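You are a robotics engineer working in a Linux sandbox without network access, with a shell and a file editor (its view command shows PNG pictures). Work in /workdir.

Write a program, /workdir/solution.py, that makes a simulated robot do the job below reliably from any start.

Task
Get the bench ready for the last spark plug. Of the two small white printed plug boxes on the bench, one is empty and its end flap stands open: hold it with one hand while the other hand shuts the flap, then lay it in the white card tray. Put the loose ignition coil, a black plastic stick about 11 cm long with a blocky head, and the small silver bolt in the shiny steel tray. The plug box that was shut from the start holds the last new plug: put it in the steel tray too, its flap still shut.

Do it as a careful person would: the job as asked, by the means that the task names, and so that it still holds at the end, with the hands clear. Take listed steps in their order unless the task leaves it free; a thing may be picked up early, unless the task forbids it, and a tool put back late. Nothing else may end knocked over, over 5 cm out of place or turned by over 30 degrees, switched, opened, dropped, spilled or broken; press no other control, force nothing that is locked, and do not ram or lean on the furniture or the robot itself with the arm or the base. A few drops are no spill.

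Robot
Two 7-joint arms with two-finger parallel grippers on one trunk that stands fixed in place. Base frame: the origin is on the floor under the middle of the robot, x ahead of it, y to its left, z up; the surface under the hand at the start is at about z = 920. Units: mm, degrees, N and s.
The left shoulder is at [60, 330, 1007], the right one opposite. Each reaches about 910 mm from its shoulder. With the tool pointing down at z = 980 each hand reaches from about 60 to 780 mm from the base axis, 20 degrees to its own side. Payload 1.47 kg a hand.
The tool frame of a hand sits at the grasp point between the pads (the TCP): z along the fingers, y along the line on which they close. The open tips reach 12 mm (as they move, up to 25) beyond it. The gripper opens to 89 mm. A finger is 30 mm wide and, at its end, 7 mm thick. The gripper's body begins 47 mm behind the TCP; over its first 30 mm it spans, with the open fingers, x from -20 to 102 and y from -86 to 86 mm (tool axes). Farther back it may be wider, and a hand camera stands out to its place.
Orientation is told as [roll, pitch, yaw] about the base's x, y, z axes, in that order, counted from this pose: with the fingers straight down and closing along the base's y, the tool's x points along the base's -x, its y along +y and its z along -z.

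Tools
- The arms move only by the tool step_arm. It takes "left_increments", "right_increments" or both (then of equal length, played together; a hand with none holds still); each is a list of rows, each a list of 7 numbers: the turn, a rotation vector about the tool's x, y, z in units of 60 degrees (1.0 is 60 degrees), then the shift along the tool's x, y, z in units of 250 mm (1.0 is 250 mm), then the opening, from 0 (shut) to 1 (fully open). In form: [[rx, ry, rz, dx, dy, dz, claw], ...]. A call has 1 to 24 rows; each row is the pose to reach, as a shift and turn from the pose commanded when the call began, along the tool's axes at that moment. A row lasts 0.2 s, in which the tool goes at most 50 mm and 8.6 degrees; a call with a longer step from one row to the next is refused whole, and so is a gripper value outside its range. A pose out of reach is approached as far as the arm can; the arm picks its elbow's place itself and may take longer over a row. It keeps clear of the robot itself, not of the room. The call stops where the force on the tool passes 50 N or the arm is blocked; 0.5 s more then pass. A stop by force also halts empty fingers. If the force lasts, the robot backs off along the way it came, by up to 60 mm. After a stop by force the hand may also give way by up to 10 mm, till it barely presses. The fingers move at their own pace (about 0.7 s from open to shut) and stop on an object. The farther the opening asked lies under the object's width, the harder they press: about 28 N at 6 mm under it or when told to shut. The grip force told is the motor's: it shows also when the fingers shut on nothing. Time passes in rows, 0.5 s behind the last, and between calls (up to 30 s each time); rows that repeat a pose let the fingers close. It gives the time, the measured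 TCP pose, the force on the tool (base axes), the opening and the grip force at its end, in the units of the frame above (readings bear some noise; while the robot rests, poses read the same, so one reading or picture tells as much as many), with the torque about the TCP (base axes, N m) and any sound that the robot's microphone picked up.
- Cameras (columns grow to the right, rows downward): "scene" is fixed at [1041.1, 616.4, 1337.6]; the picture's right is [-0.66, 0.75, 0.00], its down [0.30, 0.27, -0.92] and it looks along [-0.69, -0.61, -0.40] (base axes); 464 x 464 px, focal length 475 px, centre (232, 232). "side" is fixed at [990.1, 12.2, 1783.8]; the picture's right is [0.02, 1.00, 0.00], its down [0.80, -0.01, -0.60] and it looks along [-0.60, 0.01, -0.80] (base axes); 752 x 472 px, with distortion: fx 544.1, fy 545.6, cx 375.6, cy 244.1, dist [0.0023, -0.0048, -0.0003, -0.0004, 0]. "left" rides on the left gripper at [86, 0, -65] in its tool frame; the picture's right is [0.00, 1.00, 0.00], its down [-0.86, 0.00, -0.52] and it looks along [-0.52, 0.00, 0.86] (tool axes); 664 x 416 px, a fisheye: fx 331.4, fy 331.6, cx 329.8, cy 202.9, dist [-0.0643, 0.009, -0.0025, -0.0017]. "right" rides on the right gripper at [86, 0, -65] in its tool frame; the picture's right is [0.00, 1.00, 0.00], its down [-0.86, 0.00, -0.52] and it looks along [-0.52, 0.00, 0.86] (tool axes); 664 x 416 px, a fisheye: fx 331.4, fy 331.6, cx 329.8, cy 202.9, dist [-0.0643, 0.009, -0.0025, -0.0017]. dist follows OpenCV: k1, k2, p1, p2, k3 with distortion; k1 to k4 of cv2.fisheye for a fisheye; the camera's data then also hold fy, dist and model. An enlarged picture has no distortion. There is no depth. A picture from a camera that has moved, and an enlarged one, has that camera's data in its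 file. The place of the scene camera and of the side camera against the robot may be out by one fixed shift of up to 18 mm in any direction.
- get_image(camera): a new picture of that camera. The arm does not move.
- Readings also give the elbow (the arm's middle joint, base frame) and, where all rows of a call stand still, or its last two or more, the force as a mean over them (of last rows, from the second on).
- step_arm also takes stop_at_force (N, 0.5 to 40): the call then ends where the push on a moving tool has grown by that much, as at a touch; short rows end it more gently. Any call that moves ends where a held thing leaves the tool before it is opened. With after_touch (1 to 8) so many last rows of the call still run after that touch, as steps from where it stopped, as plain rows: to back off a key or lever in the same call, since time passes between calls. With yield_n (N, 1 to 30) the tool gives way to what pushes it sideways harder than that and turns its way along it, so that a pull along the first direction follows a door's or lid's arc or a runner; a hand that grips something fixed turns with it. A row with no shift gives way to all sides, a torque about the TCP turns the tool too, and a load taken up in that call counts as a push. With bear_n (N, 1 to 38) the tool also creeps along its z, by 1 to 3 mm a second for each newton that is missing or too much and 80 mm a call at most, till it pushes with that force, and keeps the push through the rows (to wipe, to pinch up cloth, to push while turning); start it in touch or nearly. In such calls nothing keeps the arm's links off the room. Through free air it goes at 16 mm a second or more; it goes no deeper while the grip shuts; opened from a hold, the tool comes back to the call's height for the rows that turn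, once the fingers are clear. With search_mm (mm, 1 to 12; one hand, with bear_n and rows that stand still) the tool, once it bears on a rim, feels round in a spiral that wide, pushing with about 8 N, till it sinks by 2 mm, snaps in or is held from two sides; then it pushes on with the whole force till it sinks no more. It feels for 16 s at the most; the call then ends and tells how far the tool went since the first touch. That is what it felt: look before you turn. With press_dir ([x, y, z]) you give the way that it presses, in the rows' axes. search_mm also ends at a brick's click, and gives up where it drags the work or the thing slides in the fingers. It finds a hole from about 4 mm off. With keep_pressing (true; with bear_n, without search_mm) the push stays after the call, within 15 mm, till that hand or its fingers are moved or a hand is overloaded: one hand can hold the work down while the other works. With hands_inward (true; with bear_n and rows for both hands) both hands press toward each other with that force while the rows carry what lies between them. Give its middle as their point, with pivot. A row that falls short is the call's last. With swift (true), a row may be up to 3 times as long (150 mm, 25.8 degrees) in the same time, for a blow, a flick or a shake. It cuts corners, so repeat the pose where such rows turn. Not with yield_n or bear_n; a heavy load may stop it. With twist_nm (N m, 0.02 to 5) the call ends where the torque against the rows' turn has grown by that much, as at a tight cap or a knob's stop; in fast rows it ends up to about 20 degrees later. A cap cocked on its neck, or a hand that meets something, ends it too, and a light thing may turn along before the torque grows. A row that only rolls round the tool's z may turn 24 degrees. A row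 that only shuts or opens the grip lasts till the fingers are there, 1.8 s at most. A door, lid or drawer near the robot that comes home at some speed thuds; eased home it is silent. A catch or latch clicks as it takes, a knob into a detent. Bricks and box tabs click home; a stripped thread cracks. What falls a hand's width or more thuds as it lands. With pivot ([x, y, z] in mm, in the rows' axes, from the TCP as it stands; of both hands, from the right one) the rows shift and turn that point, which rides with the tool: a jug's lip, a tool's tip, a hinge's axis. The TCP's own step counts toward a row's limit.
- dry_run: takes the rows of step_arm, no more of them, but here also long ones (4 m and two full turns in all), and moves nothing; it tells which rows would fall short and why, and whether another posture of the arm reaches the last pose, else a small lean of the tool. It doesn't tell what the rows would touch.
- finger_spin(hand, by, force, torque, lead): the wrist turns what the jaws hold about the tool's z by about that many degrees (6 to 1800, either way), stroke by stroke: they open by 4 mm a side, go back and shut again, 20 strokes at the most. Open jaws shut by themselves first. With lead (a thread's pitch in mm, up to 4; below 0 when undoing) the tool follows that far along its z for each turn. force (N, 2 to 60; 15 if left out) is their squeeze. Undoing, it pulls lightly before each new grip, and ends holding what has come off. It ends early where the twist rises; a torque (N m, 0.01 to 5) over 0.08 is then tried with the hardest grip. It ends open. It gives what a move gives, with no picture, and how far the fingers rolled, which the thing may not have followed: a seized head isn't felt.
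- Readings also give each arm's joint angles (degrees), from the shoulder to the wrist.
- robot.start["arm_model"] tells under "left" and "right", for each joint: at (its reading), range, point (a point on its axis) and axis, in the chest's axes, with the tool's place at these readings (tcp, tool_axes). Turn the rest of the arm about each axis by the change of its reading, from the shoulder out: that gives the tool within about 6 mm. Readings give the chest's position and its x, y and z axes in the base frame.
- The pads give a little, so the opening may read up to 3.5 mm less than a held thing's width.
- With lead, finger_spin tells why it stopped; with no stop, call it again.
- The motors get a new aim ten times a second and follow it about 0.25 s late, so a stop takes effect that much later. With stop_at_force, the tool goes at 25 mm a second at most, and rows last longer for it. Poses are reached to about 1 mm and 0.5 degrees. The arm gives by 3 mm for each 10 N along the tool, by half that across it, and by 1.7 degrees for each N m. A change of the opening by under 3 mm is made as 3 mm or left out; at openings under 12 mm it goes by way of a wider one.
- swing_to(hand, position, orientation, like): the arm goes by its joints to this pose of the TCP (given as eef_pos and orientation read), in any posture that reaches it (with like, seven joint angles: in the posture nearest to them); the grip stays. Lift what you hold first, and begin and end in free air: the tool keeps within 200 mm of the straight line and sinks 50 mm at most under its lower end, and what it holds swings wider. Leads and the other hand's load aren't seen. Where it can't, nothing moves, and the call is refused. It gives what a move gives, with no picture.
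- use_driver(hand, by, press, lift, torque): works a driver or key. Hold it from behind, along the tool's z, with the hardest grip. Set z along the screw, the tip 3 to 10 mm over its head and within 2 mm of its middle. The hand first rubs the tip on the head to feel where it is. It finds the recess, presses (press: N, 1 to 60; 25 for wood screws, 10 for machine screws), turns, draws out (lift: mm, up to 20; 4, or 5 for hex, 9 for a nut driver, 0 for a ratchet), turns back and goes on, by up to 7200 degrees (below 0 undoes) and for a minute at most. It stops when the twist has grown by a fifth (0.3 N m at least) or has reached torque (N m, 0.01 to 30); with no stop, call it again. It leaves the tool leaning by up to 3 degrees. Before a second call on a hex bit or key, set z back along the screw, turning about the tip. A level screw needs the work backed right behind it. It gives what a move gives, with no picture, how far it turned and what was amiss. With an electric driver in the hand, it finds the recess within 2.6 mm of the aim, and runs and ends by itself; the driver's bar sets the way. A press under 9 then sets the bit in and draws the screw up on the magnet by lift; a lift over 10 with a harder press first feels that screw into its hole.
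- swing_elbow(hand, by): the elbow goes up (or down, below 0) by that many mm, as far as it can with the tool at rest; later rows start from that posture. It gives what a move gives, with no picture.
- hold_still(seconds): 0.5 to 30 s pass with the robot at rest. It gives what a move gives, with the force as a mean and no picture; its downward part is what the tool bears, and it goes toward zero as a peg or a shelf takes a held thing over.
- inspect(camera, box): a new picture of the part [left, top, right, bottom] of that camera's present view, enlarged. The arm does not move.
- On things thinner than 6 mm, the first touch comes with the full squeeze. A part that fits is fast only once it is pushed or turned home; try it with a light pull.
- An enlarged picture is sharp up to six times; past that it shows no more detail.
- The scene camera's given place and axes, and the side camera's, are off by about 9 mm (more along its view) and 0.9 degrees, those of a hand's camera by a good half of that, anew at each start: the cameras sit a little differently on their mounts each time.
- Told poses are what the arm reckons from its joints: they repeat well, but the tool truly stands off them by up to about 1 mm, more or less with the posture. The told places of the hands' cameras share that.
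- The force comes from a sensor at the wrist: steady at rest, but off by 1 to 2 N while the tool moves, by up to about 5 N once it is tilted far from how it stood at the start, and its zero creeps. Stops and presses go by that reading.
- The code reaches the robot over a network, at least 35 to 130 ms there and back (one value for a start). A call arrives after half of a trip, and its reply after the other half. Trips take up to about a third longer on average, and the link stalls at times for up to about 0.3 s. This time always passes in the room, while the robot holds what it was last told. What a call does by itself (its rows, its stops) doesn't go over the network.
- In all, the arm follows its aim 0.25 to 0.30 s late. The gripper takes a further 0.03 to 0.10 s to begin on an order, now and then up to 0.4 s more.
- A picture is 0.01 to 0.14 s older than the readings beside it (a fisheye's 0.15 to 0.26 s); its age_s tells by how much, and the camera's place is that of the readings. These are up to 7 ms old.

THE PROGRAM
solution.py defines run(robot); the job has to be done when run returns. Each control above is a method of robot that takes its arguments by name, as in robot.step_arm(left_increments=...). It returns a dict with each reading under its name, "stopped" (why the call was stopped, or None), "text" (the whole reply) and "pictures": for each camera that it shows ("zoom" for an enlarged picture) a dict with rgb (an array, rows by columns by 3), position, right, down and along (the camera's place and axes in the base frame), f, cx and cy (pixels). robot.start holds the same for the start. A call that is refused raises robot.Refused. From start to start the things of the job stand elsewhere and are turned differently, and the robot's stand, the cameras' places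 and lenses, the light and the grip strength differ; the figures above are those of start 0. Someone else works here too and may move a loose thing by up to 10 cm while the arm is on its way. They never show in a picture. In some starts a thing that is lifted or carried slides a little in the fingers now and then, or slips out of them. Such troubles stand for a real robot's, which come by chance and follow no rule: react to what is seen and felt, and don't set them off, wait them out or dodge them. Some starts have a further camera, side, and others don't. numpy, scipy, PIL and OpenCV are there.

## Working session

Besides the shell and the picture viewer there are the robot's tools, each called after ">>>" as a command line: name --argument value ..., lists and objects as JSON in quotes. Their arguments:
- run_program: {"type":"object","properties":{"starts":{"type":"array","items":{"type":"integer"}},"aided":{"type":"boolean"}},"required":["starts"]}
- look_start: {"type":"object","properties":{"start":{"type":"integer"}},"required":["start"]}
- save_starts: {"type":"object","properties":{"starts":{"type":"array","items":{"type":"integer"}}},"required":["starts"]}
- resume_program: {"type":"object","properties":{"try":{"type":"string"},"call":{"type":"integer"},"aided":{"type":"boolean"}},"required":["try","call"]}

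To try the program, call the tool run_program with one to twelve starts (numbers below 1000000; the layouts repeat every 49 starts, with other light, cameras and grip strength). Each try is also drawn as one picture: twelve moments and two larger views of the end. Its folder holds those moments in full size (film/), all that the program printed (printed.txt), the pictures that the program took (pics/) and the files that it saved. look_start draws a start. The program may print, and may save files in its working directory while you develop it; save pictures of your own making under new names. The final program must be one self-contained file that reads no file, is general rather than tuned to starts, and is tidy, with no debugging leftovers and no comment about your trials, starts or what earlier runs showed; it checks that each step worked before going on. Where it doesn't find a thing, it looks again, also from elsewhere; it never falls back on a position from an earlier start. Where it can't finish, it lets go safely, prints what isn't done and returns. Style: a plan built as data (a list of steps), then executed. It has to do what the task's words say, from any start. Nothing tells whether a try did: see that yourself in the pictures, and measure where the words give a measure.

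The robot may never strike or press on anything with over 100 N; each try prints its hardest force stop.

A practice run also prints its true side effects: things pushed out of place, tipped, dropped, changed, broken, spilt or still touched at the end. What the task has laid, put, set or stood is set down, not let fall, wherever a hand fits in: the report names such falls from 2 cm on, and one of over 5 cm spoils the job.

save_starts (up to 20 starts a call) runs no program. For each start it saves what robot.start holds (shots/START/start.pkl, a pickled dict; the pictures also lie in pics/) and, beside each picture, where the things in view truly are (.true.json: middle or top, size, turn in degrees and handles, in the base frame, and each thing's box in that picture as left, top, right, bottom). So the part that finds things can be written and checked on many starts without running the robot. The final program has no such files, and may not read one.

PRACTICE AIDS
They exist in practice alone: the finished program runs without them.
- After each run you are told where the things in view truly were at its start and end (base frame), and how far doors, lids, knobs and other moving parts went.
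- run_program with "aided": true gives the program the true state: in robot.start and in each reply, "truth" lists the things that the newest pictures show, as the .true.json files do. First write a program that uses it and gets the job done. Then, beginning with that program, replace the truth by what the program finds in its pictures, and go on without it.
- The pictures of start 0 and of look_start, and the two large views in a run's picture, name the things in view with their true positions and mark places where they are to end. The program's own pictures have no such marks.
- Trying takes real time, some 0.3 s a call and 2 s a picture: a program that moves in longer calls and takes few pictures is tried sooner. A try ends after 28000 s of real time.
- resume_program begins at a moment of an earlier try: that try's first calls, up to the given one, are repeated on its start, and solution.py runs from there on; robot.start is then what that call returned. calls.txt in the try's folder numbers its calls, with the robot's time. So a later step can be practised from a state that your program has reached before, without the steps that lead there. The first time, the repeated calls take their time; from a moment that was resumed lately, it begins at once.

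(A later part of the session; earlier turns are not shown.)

>>> run_program --starts '[152,153,154,155,156,157,158,159,160,161,162,163]'

```text
start 152: the program ran to its end; ended at 302 s after 163 calls; force stops 0; side effects: none; picture: runs/024_start152/film.png
truly, at the start (base frame, mm): number 1 plug box middle [469.0, -271.0, 932.0], turned -111.0 degrees; end flap middle [448.0, -328.0, 953.0], turned to 130.0 degrees (shut 0.0, open 170.0); white card tray middle [384.0, 23.0, 935.0], turned -95.0 degrees; coil bolt middle [355.0, 203.0, 925.0], turned -90.0 degrees; steel parts tray middle [401.0, 422.0, 932.0], turned 119.0 degrees; ignition coil middle [757.0, 389.0, 932.0], turned -82.0 degrees; number 3 plug box middle [700.0, -100.0, 932.0], turned -90.0 degrees; cardboard plug sleeve middle [523.0, -30.0, 927.0], turned -80.0 degrees; cardboard plug sleeve middle [564.0, -104.0, 927.0], turned -150.0 degrees; old number 2 spark plug middle [710.0, 161.0, 927.0], turned 96.0 degrees; old number 1 spark plug middle [696.0, 216.0, 927.0], turned 113.0 degrees
truly, at the end (base frame, mm): number 1 plug box middle [385.0, 22.0, 936.0], turned -96.0 degrees; end flap middle [380.0, -28.0, 936.0], turned to 0.0 degrees (shut 0.0, open 170.0); white card tray middle [384.0, 23.0, 935.0], turned -95.0 degrees; coil bolt middle [453.0, 397.0, 929.0], turned -92.0 degrees; steel parts tray middle [401.0, 422.0, 932.0], turned 119.0 degrees; ignition coil middle [396.0, 408.0, 936.0], turned -62.0 degrees; number 3 plug box middle [412.0, 445.0, 936.0], turned -61.0 degrees; end flap middle [437.0, 401.0, 936.0], turned to 0.0 degrees (shut 0.0, open 170.0); blue rag middle [594.0, -485.0, 926.0], its own corners [[523.0, -627.0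, 923.0], [528.0, -626.0, 929.0], [530.0, -345.0, 929.0], [526.0, -346.0, 923.0]], 53% lying open; red screwdriver middle [635.0, 615.0, 933.0], turned -31.0 degrees
truly, parts that move: end flap turns from 0 (shut) to 170 (open) degrees: 130 at the start, 0 to 130 on the way, 0 at the end; blue ratchet square drive turns from 0 (shut) to 360 (open) degrees: 0 at the start, 0 to 0 on the way, 0 at the end; blue ratchet reverse lever turns from -25 (shut) to 25 (open) degrees: 25 at the start, 25 to 25 on the way, 25 at the end; end flap turns from 0 (shut) to 170 (open) degrees: 130 at the start, 130 to 130 on the way, 130 at the end; end flap turns from 0 (shut) to 170 (open) degrees: 0 at the start, 0 to 0 on the way, 0 at the end; end flap turns from 0 (shut) to 170 (open) degrees: 130 at the start, 130 to 130 on the way, 130 at the end; end flap turns from 0 (shut) to 170 (open) degrees: 130 at the start, 130 to 130 on the way, 130 at the end; end flap turns from 0 (shut) to 170 (open) degrees: 130 at the start, 130 to 130 on the way, 130 at the end
Trying to shut the flap of the empty box: the empty box is no longer where it was.
Trying to shut the flap of the empty box: the empty box is not between the fingers.
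The bench is ready.

start 153: the program ran to its end; ended at 264 s after 138 calls; force stops 0; side effects: none; picture: runs/024_start153/film.png
truly, at the start (base frame, mm): number 1 plug box middle [655.0, -240.0, 932.0], turned 120.0 degrees; end flap middle [625.0, -188.0, 953.0], turned to 130.0 degrees (shut 0.0, open 170.0); white card tray middle [309.0, -218.0, 935.0], turned 43.0 degrees; coil bolt middle [305.0, 203.0, 925.0], turned -90.0 degrees; steel parts tray middle [483.0, 297.0, 932.0], turned -176.0 degrees; ignition coil middle [707.0, 389.0, 932.0], turned -82.0 degrees; number 3 plug box middle [650.0, -100.0, 932.0], turned -90.0 degrees; cardboard plug sleeve middle [514.0, -104.0, 927.0], turned -150.0 degrees; cardboard plug sleeve middle [473.0, -30.0, 927.0], turned -80.0 degrees; end flap middle [650.0, -150.0, 932.0], turned to 0.0 degrees (shut 0.0, open 170.0); old number 1 spark plug middle [646.0, 216.0, 927.0], turned 113.0 degrees; blue rag middle [544.0, -485.0, 926.0], its own corners [[473.0, -627.0, 923.0], [478.0, -626.0, 929.0], [480.0, -345.0, 929.0], [476.0, -346.0, 923.0]], 53% lying open; old number 2 spark plug middle [660.0, 161.0, 927.0], turned 96.0 degrees
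truly, at the end (base frame, mm): number 1 plug box middle [307.0, -219.0, 936.0], turned -137.0 degrees; end flap middle [271.0, -253.0, 936.0], turned to 0.0 degrees (shut 0.0, open 170.0); white card tray middle [309.0, -218.0, 935.0], turned 43.0 degrees; coil bolt middle [441.0, 260.0, 929.0], turned 150.0 degrees; steel parts tray middle [483.0, 297.0, 932.0], turned -176.0 degrees; ignition coil middle [471.0, 308.0, 936.0], turned -176.0 degrees; number 3 plug box middle [498.0, 276.0, 936.0], turned 4.0 degrees; blue rag middle [544.0, -485.0, 926.0], its own corners [[473.0, -627.0, 923.0], [478.0, -626.0, 929.0], [480.0, -345.0, 929.0], [476.0, -346.0, 923.0]], 53% lying open; red screwdriver middle [585.0, 615.0, 933.0], turned -31.0 degrees; end flap middle [548.0, 280.0, 936.0], turned to 0.0 degrees (shut 0.0, open 170.0)
truly, parts that move: end flap turns from 0 (shut) to 170 (open) degrees: 130 at the start, 130 to 130 on the way, 130 at the end; end flap turns from 0 (shut) to 170 (open) degrees: 0 at the start, 0 to 0 on the way, 0 at the end; end flap turns from 0 (shut) to 170 (open) degrees: 130 at the start, 0 to 130 on the way, 0 at the end; blue ratchet square drive turns from 0 (shut) to 360 (open) degrees: 0 at the start, 0 to 0 on the way, 0 at the end; blue ratchet reverse lever turns from -25 (shut) to 25 (open) degrees: 25 at the start, 25 to 25 on the way, 25 at the end; end flap turns from 0 (shut) to 170 (open) degrees: 130 at the start, 130 to 130 on the way, 130 at the end; end flap turns from 0 (shut) to 170 (open) degrees: 130 at the start, 130 to 130 on the way, 130 at the end; end flap turns from 0 (shut) to 170 (open) degrees: 130 at the start, 130 to 130 on the way, 130 at the end
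The bench is ready.

start 154: the program ran to its end; ended at 258 s after 138 calls; force stops 0; side effects: none; picture: runs/024_start154/film.png
truly, at the start (base frame, mm): number 1 plug box middle [393.0, -237.0, 932.0], turned 164.0 degrees; end flap middle [335.0, -220.0, 953.0], turned to 130.0 degrees (shut 0.0, open 170.0); white card tray middle [319.0, -73.0, 935.0], turned 6.0 degrees; coil bolt middle [305.0, 203.0, 925.0], turned -90.0 degrees; steel parts tray middle [428.0, 350.0, 932.0], turned 98.0 degrees; ignition coil middle [707.0, 389.0, 932.0], turned -82.0 degrees; number 3 plug box middle [650.0, -100.0, 932.0], turned -90.0 degrees; cardboard plug sleeve middle [514.0, -104.0, 927.0], turned -150.0 degrees; cardboard plug sleeve middle [473.0, -30.0, 927.0], turned -80.0 degrees; end flap middle [650.0, -150.0, 932.0], turned to 0.0 degrees (shut 0.0, open 170.0); blue rag middle [544.0, -485.0, 926.0], its own corners [[473.0, -627.0, 923.0], [478.0, -626.0, 929.0], [480.0, -345.0, 929.0], [476.0, -346.0, 923.0]], 53% lying open; old number 1 spark plug middle [646.0, 216.0, 927.0], turned 113.0 degrees; blue ratchet middle [746.0, -142.0, 934.0], turned -93.0 degrees; old number 2 spark plug middle [660.0, 161.0, 927.0], turned 96.0 degrees; blue ratchet reverse lever middle [740.0, -53.0, 937.0], turned to 25.0 degrees (shut -25.0, open 25.0)
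truly, at the end (base frame, mm): number 1 plug box middle [315.0, -74.0, 936.0], turned -174.0 degrees; end flap middle [265.0, -79.0, 936.0], turned to 0.0 degrees (shut 0.0, open 170.0); white card tray middle [319.0, -73.0, 935.0], turned 6.0 degrees; coil bolt middle [468.0, 307.0, 929.0], turned -115.0 degrees; steel parts tray middle [428.0, 350.0, 932.0], turned 98.0 degrees; ignition coil middle [419.0, 336.0, 936.0], turned -82.0 degrees; number 3 plug box middle [446.0, 368.0, 936.0], turned -82.0 degrees; end flap middle [453.0, 319.0, 936.0], turned to 0.0 degrees (shut 0.0, open 170.0); blue rag middle [544.0, -485.0, 926.0], its own corners [[473.0, -627.0, 923.0], [478.0, -626.0, 929.0], [480.0, -345.0, 929.0], [476.0, -346.0, 923.0]], 53% lying open; red screwdriver middle [585.0, 615.0, 933.0], turned -31.0 degrees
truly, parts that move: end flap turns from 0 (shut) to 170 (open) degrees: 130 at the start, 130 to 130 on the way, 130 at the end; end flap turns from 0 (shut) to 170 (open) degrees: 0 at the start, 0 to 0 on the way, 0 at the end; blue ratchet reverse lever turns from -25 (shut) to 25 (open) degrees: 25 at the start, 25 to 25 on the way, 25 at the end; end flap turns from 0 (shut) to 170 (open) degrees: 130 at the start, -0 to 130 on the way, 0 at the end; blue ratchet square drive turns from 0 (shut) to 360 (open) degrees: 0 at the start, 0 to 0 on the way, 0 at the end; end flap turns from 0 (shut) to 170 (open) degrees: 0 at the start, 0 to 0 on the way, 0 at the end; end flap turns from 0 (shut) to 170 (open) degrees: 0 at the start, 0 to 0 on the way, 0 at the end; end flap turns from 0 (shut) to 170 (open) degrees: 0 at the start, 0 to 0 on the way, 0 at the end
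The bench is ready.

start 155: the program ran to its end; ended at 288 s after 147 calls; force stops 0; side effects: none; picture: runs/024_start155/film.png
truly, at the start (base frame, mm): number 1 plug box middle [485.0, -338.0, 932.0], turned -1.0 degrees; end flap middle [545.0, -339.0, 953.0], turned to 130.0 degrees (shut 0.0, open 170.0); white card tray middle [410.0, -28.0, 935.0], turned 26.0 degrees; coil bolt middle [355.0, 154.0, 925.0], turned -90.0 degrees; steel parts tray middle [383.0, 278.0, 932.0], turned -100.0 degrees; ignition coil middle [757.0, 339.0, 932.0], turned -82.0 degrees; number 3 plug box middle [700.0, -150.0, 932.0], turned -90.0 degrees; cardboard plug sleeve middle [523.0, -80.0, 927.0], turned -80.0 degrees; cardboard plug sleeve middle [564.0, -154.0, 927.0], turned -150.0 degrees
truly, at the end (base frame, mm): number 1 plug box middle [408.0, -30.0, 936.0], turned -155.0 degrees; end flap middle [363.0, -52.0, 936.0], turned to 0.0 degrees (shut 0.0, open 170.0); white card tray middle [410.0, -28.0, 935.0], turned 26.0 degrees; coil bolt middle [407.0, 226.0, 929.0], turned -134.0 degrees; steel parts tray middle [383.0, 278.0, 932.0], turned -101.0 degrees; ignition coil middle [370.0, 269.0, 936.0], turned -100.0 degrees; number 3 plug box middle [408.0, 289.0, 936.0], turned -101.0 degrees; end flap middle [398.0, 239.0, 936.0], turned to 0.0 degrees (shut 0.0, open 170.0); blue rag middle [595.0, -535.0, 926.0], its own corners [[523.0, -677.0, 923.0], [528.0, -676.0, 929.0], [530.0, -395.0, 929.0], [526.0, -396.0, 923.0]], 53% lying open; red screwdriver middle [635.0, 565.0, 933.0], turned -31.0 degrees
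truly, parts that move: end flap turns from 0 (shut) to 170 (open) degrees: 130 at the start, 0 to 130 on the way, 0 at the end; blue ratchet square drive turns from 0 (shut) to 360 (open) degrees: 0 at the start, 0 to 0 on the way, 0 at the end; end flap turns from 0 (shut) to 170 (open) degrees: 130 at the start, 130 to 130 on the way, 130 at the end; end flap turns from 0 (shut) to 170 (open) degrees: 0 at the start, 0 to 0 on the way, 0 at the end; blue ratchet reverse lever turns from -25 (shut) to 25 (open) degrees: 25 at the start, 25 to 25 on the way, 25 at the end; end flap turns from 0 (shut) to 170 (open) degrees: 130 at the start, 130 to 130 on the way, 130 at the end; end flap turns from 0 (shut) to 170 (open) degrees: 130 at the start, 130 to 130 on the way, 130 at the end; end flap turns from 0 (shut) to 170 (open) degrees: 130 at the start, 130 to 130 on the way, 130 at the end
Trying to put the coil in the steel tray: the coil is no longer where it was.
The bench is ready.

start 156: the program ran to its end; ended at 277 s after 142 calls; force stops 0; side effects: none; picture: runs/024_start156/film.png
truly, at the start (base frame, mm): number 1 plug box middle [627.0, -284.0, 932.0], turned -48.0 degrees; end flap middle [667.0, -329.0, 953.0], turned to 130.0 degrees (shut 0.0, open 170.0); white card tray middle [458.0, -303.0, 935.0], turned -168.0 degrees; coil bolt middle [355.0, 103.0, 925.0], turned -90.0 degrees; steel parts tray middle [485.0, 58.0, 932.0], turned 168.0 degrees; ignition coil middle [757.0, 289.0, 932.0], turned -82.0 degrees; number 3 plug box middle [700.0, -200.0, 932.0], turned -90.0 degrees; cardboard plug sleeve middle [523.0, -130.0, 927.0], turned -80.0 degrees; old number 1 spark plug middle [696.0, 116.0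, 927.0], turned 113.0 degrees; old number 2 spark plug middle [710.0, 61.0, 927.0], turned 96.0 degrees; cardboard plug sleeve middle [564.0, -204.0, 927.0], turned -150.0 degrees
truly, at the end (base frame, mm): number 1 plug box middle [453.0, -304.0, 936.0], turned -168.0 degrees; end flap middle [404.0, -314.0, 936.0], turned to 0.0 degrees (shut 0.0, open 170.0); white card tray middle [458.0, -303.0, 935.0], turned -168.0 degrees; coil bolt middle [433.0, 36.0, 929.0], turned 134.0 degrees; steel parts tray middle [485.0, 58.0, 932.0], turned 168.0 degrees; ignition coil middle [479.0, 73.0, 936.0], turned 169.0 degrees; number 3 plug box middle [495.0, 34.0, 936.0], turned -13.0 degrees; blue rag middle [594.0, -585.0, 926.0], its own corners [[523.0, -727.0, 923.0], [528.0, -726.0, 929.0], [529.0, -445.0, 929.0], [525.0, -446.0, 923.0]], 53% lying open; red screwdriver middle [635.0, 515.0, 933.0], turned -31.0 degrees
truly, parts that move: end flap turns from 0 (shut) to 170 (open) degrees: 130 at the start, 0 to 130 on the way, 0 at the end; end flap turns from 0 (shut) to 170 (open) degrees: 130 at the start, 130 to 130 on the way, 130 at the end; end flap turns from 0 (shut) to 170 (open) degrees: 0 at the start, 0 to 0 on the way, 0 at the end; blue ratchet square drive turns from 0 (shut) to 360 (open) degrees: 0 at the start, 0 to 0 on the way, 0 at the end; blue ratchet reverse lever turns from -25 (shut) to 25 (open) degrees: 25 at the start, 25 to 25 on the way, 25 at the end; end flap turns from 0 (shut) to 170 (open) degrees: 130 at the start, 130 to 130 on the way, 130 at the end; end flap turns from 0 (shut) to 170 (open) degrees: 130 at the start, 130 to 130 on the way, 130 at the end; end flap turns from 0 (shut) to 170 (open) degrees: 130 at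 the start, 130 to 130 on the way, 130 at the end
The bench is ready.

start 157: the program ran to its end; ended at 271 s after 138 calls; force stops 0; side effects: none; picture: runs/024_start157/film.png
truly, at the start (base frame, mm): number 1 plug box middle [486.0, -284.0, 932.0], turned 14.0 degrees; end flap middle [545.0, -269.0, 953.0], turned to 130.0 degrees (shut 0.0, open 170.0); white card tray middle [408.0, 94.0, 935.0], turned -150.0 degrees; coil bolt middle [355.0, 203.0, 925.0], turned -90.0 degrees; steel parts tray middle [586.0, 332.0, 932.0], turned 165.0 degrees; ignition coil middle [757.0, 389.0, 932.0], turned -82.0 degrees; number 3 plug box middle [700.0, -100.0, 932.0], turned -90.0 degrees; cardboard plug sleeve middle [523.0, -30.0, 927.0], turned -80.0 degrees; cardboard plug sleeve middle [564.0, -104.0, 927.0], turned -150.0 degrees; end flap middle [700.0, -151.0, 932.0], turned to 0.0 degrees (shut 0.0, open 170.0); old number 1 spark plug middle [696.0, 216.0, 927.0], turned 113.0 degrees; old number 2 spark plug middle [710.0, 161.0, 927.0], turned 96.0 degrees
truly, at the end (base frame, mm): number 1 plug box middle [404.0, 92.0, 936.0], turned -150.0 degrees; end flap middle [361.0, 67.0, 936.0], turned to 0.0 degrees (shut 0.0, open 170.0); white card tray middle [408.0, 94.0, 935.0], turned -150.0 degrees; coil bolt middle [532.0, 310.0, 929.0], turned 132.0 degrees; steel parts tray middle [586.0, 331.0, 932.0], turned 165.0 degrees; ignition coil middle [579.0, 343.0, 936.0], turned 165.0 degrees; number 3 plug box middle [593.0, 306.0, 936.0], turned -15.0 degrees; blue rag middle [594.0, -485.0, 926.0], its own corners [[523.0, -627.0, 923.0], [528.0, -626.0, 929.0], [530.0, -345.0, 929.0], [526.0, -346.0,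 923.0]], 53% lying open; red screwdriver middle [635.0, 615.0, 933.0], turned -31.0 degrees
truly, parts that move: end flap turns from 0 (shut) to 170 (open) degrees: 130 at the start, 130 to 130 on the way, 130 at the end; end flap turns from 0 (shut) to 170 (open) degrees: 0 at the start, 0 to 0 on the way, 0 at the end; end flap turns from 0 (shut) to 170 (open) degrees: 130 at the start, 0 to 130 on the way, 0 at the end; blue ratchet square drive turns from 0 (shut) to 360 (open) degrees: 0 at the start, 0 to 0 on the way, 0 at the end; blue ratchet reverse lever turns from -25 (shut) to 25 (open) degrees: 25 at the start, 25 to 25 on the way, 25 at the end; end flap turns from 0 (shut) to 170 (open) degrees: 130 at the start, 130 to 130 on the way, 130 at the end; end flap turns from 0 (shut) to 170 (open) degrees: 130 at the start, 130 to 130 on the way, 130 at the end; end flap turns from 0 (shut) to 170 (open) degrees: 130 at the start, 130 to 130 on the way, 130 at the end
The bench is ready.

start 158: the program ran to its end; ended at 267 s after 141 calls; force stops 0; side effects: none; picture: runs/024_start158/film.png
truly, at the start (base frame, mm): number 1 plug box middle [545.0, -244.0, 932.0], turned 15.0 degrees; end flap middle [603.0, -228.0, 953.0], turned to 130.0 degrees (shut 0.0, open 170.0); white card tray middle [366.0, -67.0, 935.0], turned -30.0 degrees; coil bolt middle [405.0, 153.0, 925.0], turned -90.0 degrees; steel parts tray middle [611.0, 228.0, 932.0], turned -73.0 degrees; ignition coil middle [807.0, 339.0, 932.0], turned -82.0 degrees; number 3 plug box middle [750.0, -150.0, 932.0], turned -90.0 degrees; cardboard plug sleeve middle [573.0, -80.0, 927.0], turned -80.0 degrees; cardboard plug sleeve middle [614.0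, -154.0, 927.0], turned -150.0 degrees
truly, at the end (base frame, mm): number 1 plug box middle [364.0, -66.0, 936.0], turned 150.0 degrees; end flap middle [320.0, -41.0, 936.0], turned to 0.0 degrees (shut 0.0, open 170.0); white card tray middle [366.0, -67.0, 935.0], turned -30.0 degrees; coil bolt middle [657.0, 192.0, 929.0], turned -106.0 degrees; steel parts tray middle [611.0, 228.0, 932.0], turned -73.0 degrees; ignition coil middle [603.0, 212.0, 936.0], turned -72.0 degrees; number 3 plug box middle [624.0, 247.0, 936.0], turned -74.0 degrees; blue rag middle [644.0, -535.0, 926.0], its own corners [[573.0, -677.0, 923.0], [578.0, -676.0, 929.0], [580.0, -395.0, 929.0], [575.0, -396.0, 923.0]], 53% lying open
truly, parts that move: end flap turns from 0 (shut) to 170 (open) degrees: 130 at the start, 0 to 130 on the way, 0 at the end; end flap turns from 0 (shut) to 170 (open) degrees: 130 at the start, 130 to 130 on the way, 130 at the end; end flap turns from 0 (shut) to 170 (open) degrees: 0 at the start, 0 to 0 on the way, 0 at the end; blue ratchet reverse lever turns from -25 (shut) to 25 (open) degrees: 25 at the start, 25 to 25 on the way, 25 at the end; blue ratchet square drive turns from 0 (shut) to 360 (open) degrees: 0 at the start, 0 to 0 on the way, 0 at the end; end flap turns from 0 (shut) to 170 (open) degrees: 130 at the start, 130 to 130 on the way, 130 at the end; end flap turns from 0 (shut) to 170 (open) degrees: 130 at the start, 130 to 130 on the way, 130 at the end; end flap turns from 0 (shut) to 170 (open) degrees: 130 at the start, 130 to 130 on the way, 130 at the end
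The bench is ready.

start 159: the program ran to its end; ended at 280 s after 143 calls; force stops 0; side effects: none; picture: runs/024_start159/film.png
truly, at the start (base frame, mm): number 1 plug box middle [681.0, -348.0, 932.0], turned -24.0 degrees; end flap middle [736.0, -373.0, 953.0], turned to 130.0 degrees (shut 0.0, open 170.0); white card tray middle [383.0, -167.0, 935.0], turned 22.0 degrees; coil bolt middle [355.0, 153.0, 925.0], turned -90.0 degrees; steel parts tray middle [359.0, -1.0, 932.0], turned 88.0 degrees; ignition coil middle [757.0, 339.0, 932.0], turned -82.0 degrees; number 3 plug box middle [700.0, -150.0, 932.0], turned -90.0 degrees; cardboard plug sleeve middle [523.0, -80.0, 927.0], turned -80.0 degrees; cardboard plug sleeve middle [564.0, -154.0, 927.0], turned -150.0 degrees; old number 2 spark plug middle [710.0, 111.0, 927.0], turned 96.0 degrees; old number 1 spark plug middle [696.0, 166.0, 927.0], turned 113.0 degrees
truly, at the end (base frame, mm): number 1 plug box middle [379.0, -170.0, 936.0], turned -158.0 degrees; end flap middle [333.0, -189.0, 936.0], turned to 0.0 degrees (shut 0.0, open 170.0); white card tray middle [383.0, -167.0, 935.0], turned 22.0 degrees; coil bolt middle [393.0, -50.0, 929.0], turned -127.0 degrees; steel parts tray middle [360.0, -1.0, 932.0], turned 88.0 degrees; ignition coil middle [346.0, -14.0, 936.0], turned -92.0 degrees; number 3 plug box middle [382.0, 15.0, 936.0], turned 88.0 degrees; blue rag middle [594.0, -535.0, 926.0], its own corners [[523.0, -677.0, 923.0], [528.0, -676.0, 929.0], [530.0, -395.0, 929.0], [525.0, -396.0, 923.0]], 53% lying open; red screwdriver middle [635.0, 565.0, 933.0], turned -31.0 degrees
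truly, parts that move: end flap turns from 0 (shut) to 170 (open) degrees: 130 at the start, 0 to 130 on the way, 0 at the end; blue ratchet square drive turns from 0 (shut) to 360 (open) degrees: 0 at the start, 0 to 0 on the way, 0 at the end; end flap turns from 0 (shut) to 170 (open) degrees: 130 at the start, 130 to 130 on the way, 130 at the end; end flap turns from 0 (shut) to 170 (open) degrees: 0 at the start, 0 to 0 on the way, 0 at the end; blue ratchet reverse lever turns from -25 (shut) to 25 (open) degrees: 25 at the start, 25 to 25 on the way, 25 at the end; end flap turns from 0 (shut) to 170 (open) degrees: 130 at the start, 130 to 130 on the way, 130 at the end; end flap turns from 0 (shut) to 170 (open) degrees: 130 at the start, 130 to 130 on the way, 130 at the end; end flap turns from 0 (shut) to 170 (open) degrees: 130 at the start, 130 to 130 on the way, 130 at the end
The bench is ready.

start 160: the program ran to its end; ended at 267 s after 139 calls; force stops 0; side effects: none; picture: runs/024_start160/film.png
truly, at the start (base frame, mm): number 1 plug box middle [403.0, -326.0, 932.0], turned 142.0 degrees; end flap middle [355.0, -289.0, 953.0], turned to 130.0 degrees (shut 0.0, open 170.0); white card tray middle [305.0, -175.0, 935.0], turned 176.0 degrees; coil bolt middle [305.0, 103.0, 925.0], turned -90.0 degrees; steel parts tray middle [490.0, 261.0, 932.0], turned -89.0 degrees; ignition coil middle [707.0, 289.0, 932.0], turned -82.0 degrees; number 3 plug box middle [650.0, -200.0, 932.0], turned -90.0 degrees; cardboard plug sleeve middle [473.0, -130.0, 927.0], turned -80.0 degrees; old number 1 spark plug middle [646.0, 116.0, 927.0], turned 113.0 degrees; old number 2 spark plug middle [660.0, 61.0, 927.0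], turned 96.0 degrees; cardboard plug sleeve middle [514.0, -204.0, 927.0], turned -150.0 degrees
truly, at the end (base frame, mm): number 1 plug box middle [303.0, -175.0, 936.0], turned 176.0 degrees; end flap middle [252.0, -171.0, 936.0], turned to 0.0 degrees (shut 0.0, open 170.0); white card tray middle [305.0, -175.0, 935.0], turned 176.0 degrees; coil bolt middle [525.0, 215.0, 929.0], turned -123.0 degrees; steel parts tray middle [490.0, 261.0, 932.0], turned -89.0 degrees; ignition coil middle [478.0, 244.0, 936.0], turned -90.0 degrees; number 3 plug box middle [511.0, 277.0, 936.0], turned -88.0 degrees; blue rag middle [544.0, -585.0, 926.0], its own corners [[473.0, -727.0, 923.0], [478.0, -726.0, 929.0], [479.0, -445.0, 929.0], [475.0, -446.0, 923.0]], 53% lying open; red screwdriver middle [585.0, 515.0, 933.0], turned -31.0 degrees; end flap middle [512.0, 227.0, 936.0], turned to 0.0 degrees (shut 0.0, open 170.0); short extension bar middle [615.0, 679.0, 928.0], turned -90.0 degrees
truly, parts that move: end flap turns from 0 (shut) to 170 (open) degrees: 130 at the start, 0 to 130 on the way, 0 at the end; end flap turns from 0 (shut) to 170 (open) degrees: 130 at the start, 130 to 130 on the way, 130 at the end; end flap turns from 0 (shut) to 170 (open) degrees: 0 at the start, 0 to 0 on the way, 0 at the end; blue ratchet reverse lever turns from -25 (shut) to 25 (open) degrees: 25 at the start, 25 to 25 on the way, 25 at the end; blue ratchet square drive turns from 0 (shut) to 360 (open) degrees: 0 at the start, 0 to 0 on the way, 0 at the end; end flap turns from 0 (shut) to 170 (open) degrees: 130 at the start, 130 to 130 on the way, 130 at the end; end flap turns from 0 (shut) to 170 (open) degrees: 130 at the start, 130 to 130 on the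 way, 130 at the end; end flap turns from 0 (shut) to 170 (open) degrees: 130 at the start, 17.9 to 130 on the way, 17.9 at the end
The bench is ready.

start 161: the program ran to its end; ended at 275 s after 142 calls; force stops 0; side effects: none; picture: runs/024_start161/film.png
truly, at the start (base frame, mm): number 1 plug box middle [526.0, -287.0, 932.0], turned -91.0 degrees; end flap middle [524.0, -348.0, 953.0], turned to 130.0 degrees (shut 0.0, open 170.0); white card tray middle [334.0, -132.0, 935.0], turned 40.0 degrees; coil bolt middle [355.0, 153.0, 925.0], turned -90.0 degrees; steel parts tray middle [489.0, 279.0, 932.0], turned 67.0 degrees; ignition coil middle [757.0, 339.0, 932.0], turned -82.0 degrees; number 3 plug box middle [700.0, -150.0, 932.0], turned -90.0 degrees; cardboard plug sleeve middle [523.0, -80.0, 927.0], turned -80.0 degrees; cardboard plug sleeve middle [564.0, -154.0, 927.0], turned -150.0 degrees; old number 1 spark plug middle [696.0, 166.0, 927.0], turned 113.0 degrees; old number 2 spark plug middle [710.0, 111.0, 927.0], turned 96.0 degrees
truly, at the end (base frame, mm): number 1 plug box middle [332.0, -134.0, 936.0], turned -140.0 degrees; end flap middle [293.0, -166.0, 936.0], turned to 0.0 degrees (shut 0.0, open 170.0); white card tray middle [334.0, -132.0, 935.0], turned 40.0 degrees; coil bolt middle [500.0, 223.0, 929.0], turned -146.0 degrees; steel parts tray middle [489.0, 279.0, 932.0], turned 67.0 degrees; ignition coil middle [475.0, 273.0, 936.0], turned -114.0 degrees; number 3 plug box middle [515.0, 286.0, 936.0], turned -114.0 degrees; blue rag middle [594.0, -535.0, 926.0], its own corners [[523.0, -677.0, 923.0], [528.0, -676.0, 929.0], [530.0, -395.0, 929.0], [525.0, -396.0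, 923.0]], 53% lying open; end flap middle [494.0, 240.0, 936.0], turned to 0.0 degrees (shut 0.0, open 170.0); red screwdriver middle [635.0, 565.0, 933.0], turned -31.0 degrees
truly, parts that move: end flap turns from 0 (shut) to 170 (open) degrees: 130 at the start, 0 to 130 on the way, 0 at the end; blue ratchet square drive turns from 0 (shut) to 360 (open) degrees: 0 at the start, 0 to 0 on the way, 0 at the end; end flap turns from 0 (shut) to 170 (open) degrees: 130 at the start, 130 to 130 on the way, 130 at the end; end flap turns from 0 (shut) to 170 (open) degrees: 0 at the start, 0 to 0 on the way, 0 at the end; blue ratchet reverse lever turns from -25 (shut) to 25 (open) degrees: 25 at the start, 25 to 25 on the way, 25 at the end; end flap turns from 0 (shut) to 170 (open) degrees: 130 at the start, 130 to 130 on the way, 130 at the end; end flap turns from 0 (shut) to 170 (open) degrees: 130 at the start, 130 to 130 on the way, 130 at the end; end flap turns from 0 (shut) to 170 (open) degrees: 130 at the start, 130 to 130 on the way, 130 at the end
The bench is ready.

start 162: the program ran to its end; ended at 276 s after 142 calls; force stops 0; side effects: none; picture: runs/024_start162/film.png
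truly, at the start (base frame, mm): number 1 plug box middle [422.0, -446.0, 932.0], turned -120.0 degrees; end flap middle [391.0, -498.0, 953.0], turned to 130.0 degrees (shut 0.0, open 170.0); white card tray middle [417.0, -234.0, 935.0], turned -155.0 degrees; coil bolt middle [355.0, 103.0, 925.0], turned -90.0 degrees; steel parts tray middle [485.0, 123.0, 932.0], turned 69.0 degrees; ignition coil middle [757.0, 289.0, 932.0], turned -82.0 degrees; number 3 plug box middle [700.0, -200.0, 932.0], turned -90.0 degrees; cardboard plug sleeve middle [523.0, -130.0, 927.0], turned -80.0 degrees; cardboard plug sleeve middle [564.0, -204.0, 927.0], turned -150.0 degrees
truly, at the end (base frame, mm): number 1 plug box middle [413.0, -236.0, 936.0], turned -155.0 degrees; end flap middle [368.0, -257.0, 936.0], turned to 0.0 degrees (shut 0.0, open 170.0); white card tray middle [417.0, -234.0, 935.0], turned -155.0 degrees; coil bolt middle [499.0, 68.0, 929.0], turned -144.0 degrees; steel parts tray middle [485.0, 123.0, 932.0], turned 69.0 degrees; ignition coil middle [470.0, 114.0, 936.0], turned -110.0 degrees; number 3 plug box middle [510.0, 130.0, 936.0], turned 69.0 degrees; blue rag middle [594.0, -585.0, 926.0], its own corners [[523.0, -727.0, 923.0], [528.0, -726.0, 929.0], [529.0, -445.0, 929.0], [525.0, -446.0, 923.0]], 53% lying open; red screwdriver middle [635.0, 515.0, 933.0], turned -31.0 degrees
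truly, parts that move: end flap turns from 0 (shut) to 170 (open) degrees: 130 at the start, 0 to 130 on the way, 0 at the end; end flap turns from 0 (shut) to 170 (open) degrees: 130 at the start, 130 to 130 on the way, 130 at the end; end flap turns from 0 (shut) to 170 (open) degrees: 0 at the start, 0 to 0 on the way, 0 at the end; blue ratchet reverse lever turns from -25 (shut) to 25 (open) degrees: 25 at the start, 25 to 25 on the way, 25 at the end; blue ratchet square drive turns from 0 (shut) to 360 (open) degrees: 0 at the start, 0 to 0 on the way, 0 at the end; end flap turns from 0 (shut) to 170 (open) degrees: 130 at the start, 130 to 130 on the way, 130 at the end; end flap turns from 0 (shut) to 170 (open) degrees: 130 at the start, 130 to 130 on the way, 130 at the end; end flap turns from 0 (shut) to 170 (open) degrees: 130 at the start, 130 to 130 on the way, 130 at the end
The bench is ready.

start 163: the program ran to its end; ended at 287 s after 153 calls; force stops 0; side effects: none; picture: runs/024_start163/film.png
truly, at the start (base frame, mm): number 1 plug box middle [447.0, -288.0, 932.0], turned -22.0 degrees; end flap middle [503.0, -311.0, 953.0], turned to 130.0 degrees (shut 0.0, open 170.0); white card tray middle [475.0, 142.0, 935.0], turned 95.0 degrees; coil bolt middle [355.0, 203.0, 925.0], turned -90.0 degrees; steel parts tray middle [592.0, 343.0, 932.0], turned 109.0 degrees; ignition coil middle [757.0, 389.0, 932.0], turned -82.0 degrees; number 3 plug box middle [700.0, -100.0, 932.0], turned -90.0 degrees; cardboard plug sleeve middle [523.0, -30.0, 927.0], turned -80.0 degrees; cardboard plug sleeve middle [564.0, -104.0, 927.0], turned -150.0 degrees; end flap middle [700.0, -151.0, 932.0], turned to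 0.0 degrees (shut 0.0, open 170.0)
truly, at the end (base frame, mm): number 1 plug box middle [475.0, 146.0, 936.0], turned 95.0 degrees; end flap middle [470.0, 196.0, 936.0], turned to 0.0 degrees (shut 0.0, open 170.0); white card tray middle [475.0, 142.0, 935.0], turned 95.0 degrees; coil bolt middle [639.0, 310.0, 929.0], turned -103.0 degrees; steel parts tray middle [592.0, 343.0, 932.0], turned 109.0 degrees; ignition coil middle [584.0, 326.0, 936.0], turned -72.0 degrees; number 3 plug box middle [607.0, 362.0, 936.0], turned -70.0 degrees; blue rag middle [594.0, -485.0, 926.0], its own corners [[523.0, -627.0, 923.0], [528.0, -626.0, 929.0], [530.0, -345.0, 929.0], [526.0, -346.0, 923.0]], 53% lying open; red screwdriver middle [635.0, 615.0, 933.0], turned -31.0 degrees; end flap middle [624.0, 315.0, 936.0], turned to 0.0 degrees (shut 0.0, open 170.0)
truly, parts that move: end flap turns from 0 (shut) to 170 (open) degrees: 130 at the start, 130 to 130 on the way, 130 at the end; end flap turns from 0 (shut) to 170 (open) degrees: 0 at the start, 0 to 0 on the way, 0 at the end; end flap turns from 0 (shut) to 170 (open) degrees: 130 at the start, 0 to 130 on the way, 0 at the end; blue ratchet square drive turns from 0 (shut) to 360 (open) degrees: 0 at the start, 0 to 0 on the way, 0 at the end; blue ratchet reverse lever turns from -25 (shut) to 25 (open) degrees: 25 at the start, 25 to 25 on the way, 25 at the end; end flap turns from 0 (shut) to 170 (open) degrees: 130 at the start, 130 to 130 on the way, 130 at the end; end flap turns from 0 (shut) to 170 (open) degrees: 130 at the start, 130 to 130 on the way, 130 at the end; end flap turns from 0 (shut) to 170 (open) degrees: 130 at the start, 130 to 130 on the way, 130 at the end
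Trying to shut the flap of the empty box: the empty box is not between the fingers.
The bench is ready.
```

```bash
cd /workdir && dev/L 022_start140 126 146 a | cut -c1-200; dev/L 022_start140 | grep "set_down\|grasp full" | cut -c1-160;  python3 dev/vw.py 3 022_start140:135,146
```

```text
[126 245.7]    step_ l 3 [641.1, -162.1, 996.1] q [33, 44, 4, 58, 20, 55, -65] gap 40.3 0.0 F [-0.2, 0.3, -0.7]  
[128 246.7] spot full box M0.82* e0.77 m0.74 in0.86 ar0.17 seen1.00 (650.1,-200.4,932.5 h-90)  [[0.82, -0.07, -0.22]]  0.3s
[129 250.4]    step_ l 13 [647, -189.2, 953.8] q [35, 52, 5, 53, 20, 53, -64] gap 40.3 0.0 F [-0.1, 0.4, -0.1]  
[130 252]    step_ l 3 [647, -187.1, 953.4] q [34, 51, 5, 53, 20, 53, -65] gap 27.6 0.7 F [-0.2, 0.3, 0]  
[131 253]    step_ l 1 [647.6, -186.8, 954.2] q [34, 51, 5, 54, 20, 52, -64] gap 24.5 19.4 F [0.1, 0.3, 1.7]  
[132 255.2]    step_ l 5 [641.8, -162.4, 995.1] q [32, 45, 5, 57, 20, 56, -65] gap 23.9 16.3 F [-0.3, 0, -1]  
[133 259.5]    step_ l 18 [422.8, 272.1, 1028.2] q [12, -43, -8, 153, 12, 43, -35] gap 23.9 17.3 F [-0.3, -0.1, -0.8]  
[135 260.6] spot steel tray M0.78* e0.82 m0.00 in1.00 ar0.23 seen0.58 (434.8,238.6,920.0 h147)  [[0.77, -0.19]] ['coil', 'bolt'] 0.2s
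[135 260.6] set_down full box tool (423.2,270.9,957.2 h-33 pitch30 roll0) thing (433.5,264.3,936.0 h-33)
[136 265.2]    step_ l 20 [423.8, 271.9, 975.5] q [14, -40, -10, 160, 14, 33, -38] gap 23.9 16.2 F [-0.2, 0.3, -0.7] STOP row 18 (left hand): the force on the tool changed by as muc 
[137 266.8]    step_ l 5 [422.4, 270.5, 1029.9] q [12, -43, -8, 153, 12, 44, -34] gap 23.9 16.1 F [-0.3, 0.1, -0.8]  
[137 266.8] PRINT Trying to put the full box in the steel tray: the full box met something on its way down.
[137 266.8] ===== put the full box in the steel tray
[137 266.8] ASIDE full box
[137 266.8] set_down full box tool (441.1,363.3,953.7 h-30 pitch30 roll0) thing (451.7,357.1,932.5 h-30)
[138 269]    step_ l 5 [442, 363.3, 1047] q [8, -39, -19, 145, 9, 48, -44] gap 23.9 16.5 F [-0.1, 0, -0.6]  
[139 273.6]    step_ l 20 [441, 363, 978.2] q [10, -36, -22, 155, 10, 36, -48] gap 23.9 16.9 F [-0.3, 0.2, -0.5]  
[140 275.5]    step_ l 18 [441.5, 363.4, 965.6] q [11, -35, -24, 156, 12, 34, -50] gap 23.9 16.5 F [-0.1, 0.4, 0.3] STOP row 7 (left hand): the force on the tool changed by as much 
[141 277]    step_ l 3 [441.3, 362.5, 965.3] q [11, -34, -23, 156, 12, 34, -50] gap 30.4 0.0 F [0, 0.4, -0.3]  
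[142 279.4]    step_ l 9 [440.9, 363.6, 1046.9] q [8, -39, -19, 146, 9, 48, -44] gap 30.4 0.0 F [-0.2, 0.5, -0.1]  
[143 280.4]    step_ l 2 [429.2, 370, 1069.8] q [7, -42, -19, 143, 8, 53, -43] gap 30.4 0.0 F [0, 0.2, -0.1]  
[144 281.6]    step_ l 1 [429.6, 370.2, 1069.9] q [7, -42, -19, 143, 8, 53, -44] gap 88.7 0.0 F [0, 0.1, -0.2]  
[146 282.7] spot full box M0.78* e0.79 m0.57 in0.93 ar0.29 seen1.00 (453.9,355.3,932.5 h-30)  [[0.78, 0.11, 0.04]]  0.5s
[146 282.7] grasp full box left along -30 flip 0 lean 0 roll 0 skew 0 open 41 crowd 0.0 onward 0.3 0.9s
[ 59 136.8] set_down empty box tool (333.1,-123.1,950.3 h94) thing (335,-149.5,936.0 h-86)
[ 94 193.3] set_down coil tool (430.8,214.4,950.5 h-32) thing (433.3,212.8,935.5 h148)
[115 226.3] set_down bolt tool (490,237.7,950.4 h58) thing (492.1,241.1,928.0 h58)
[122 237.6] grasp full box left along 0 flip 0 lean 30 roll 8 skew 0 open 41 crowd 0.0 onward 0.4 0.4s
[125 243.3] grasp full box left along 0 flip 0 lean 30 roll 8 skew 0 open 41 crowd 0.0 onward 0.4 0.4s
[135 260.6] set_down full box tool (423.2,270.9,957.2 h-33 pitch30 roll0) thing (433.5,264.3,936.0 h-33)
[137 266.8] set_down full box tool (441.1,363.3,953.7 h-30 pitch30 roll0) thing (451.7,357.1,932.5 h-30)
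[146 282.7] grasp full box left along -30 flip 0 lean 0 roll 0 skew 0 open 41 crowd 0.0 onward 0.3 0.9s
[148 285.7] grasp full box left along -30 flip 0 lean 0 roll 0 skew 0 open 41 crowd 0.0 onward 0.3 1.0s
[158 301.2] set_down full box tool (408.4,280.4,950.4 h-32) thing (433.7,264.4,936.0 h-32)
```

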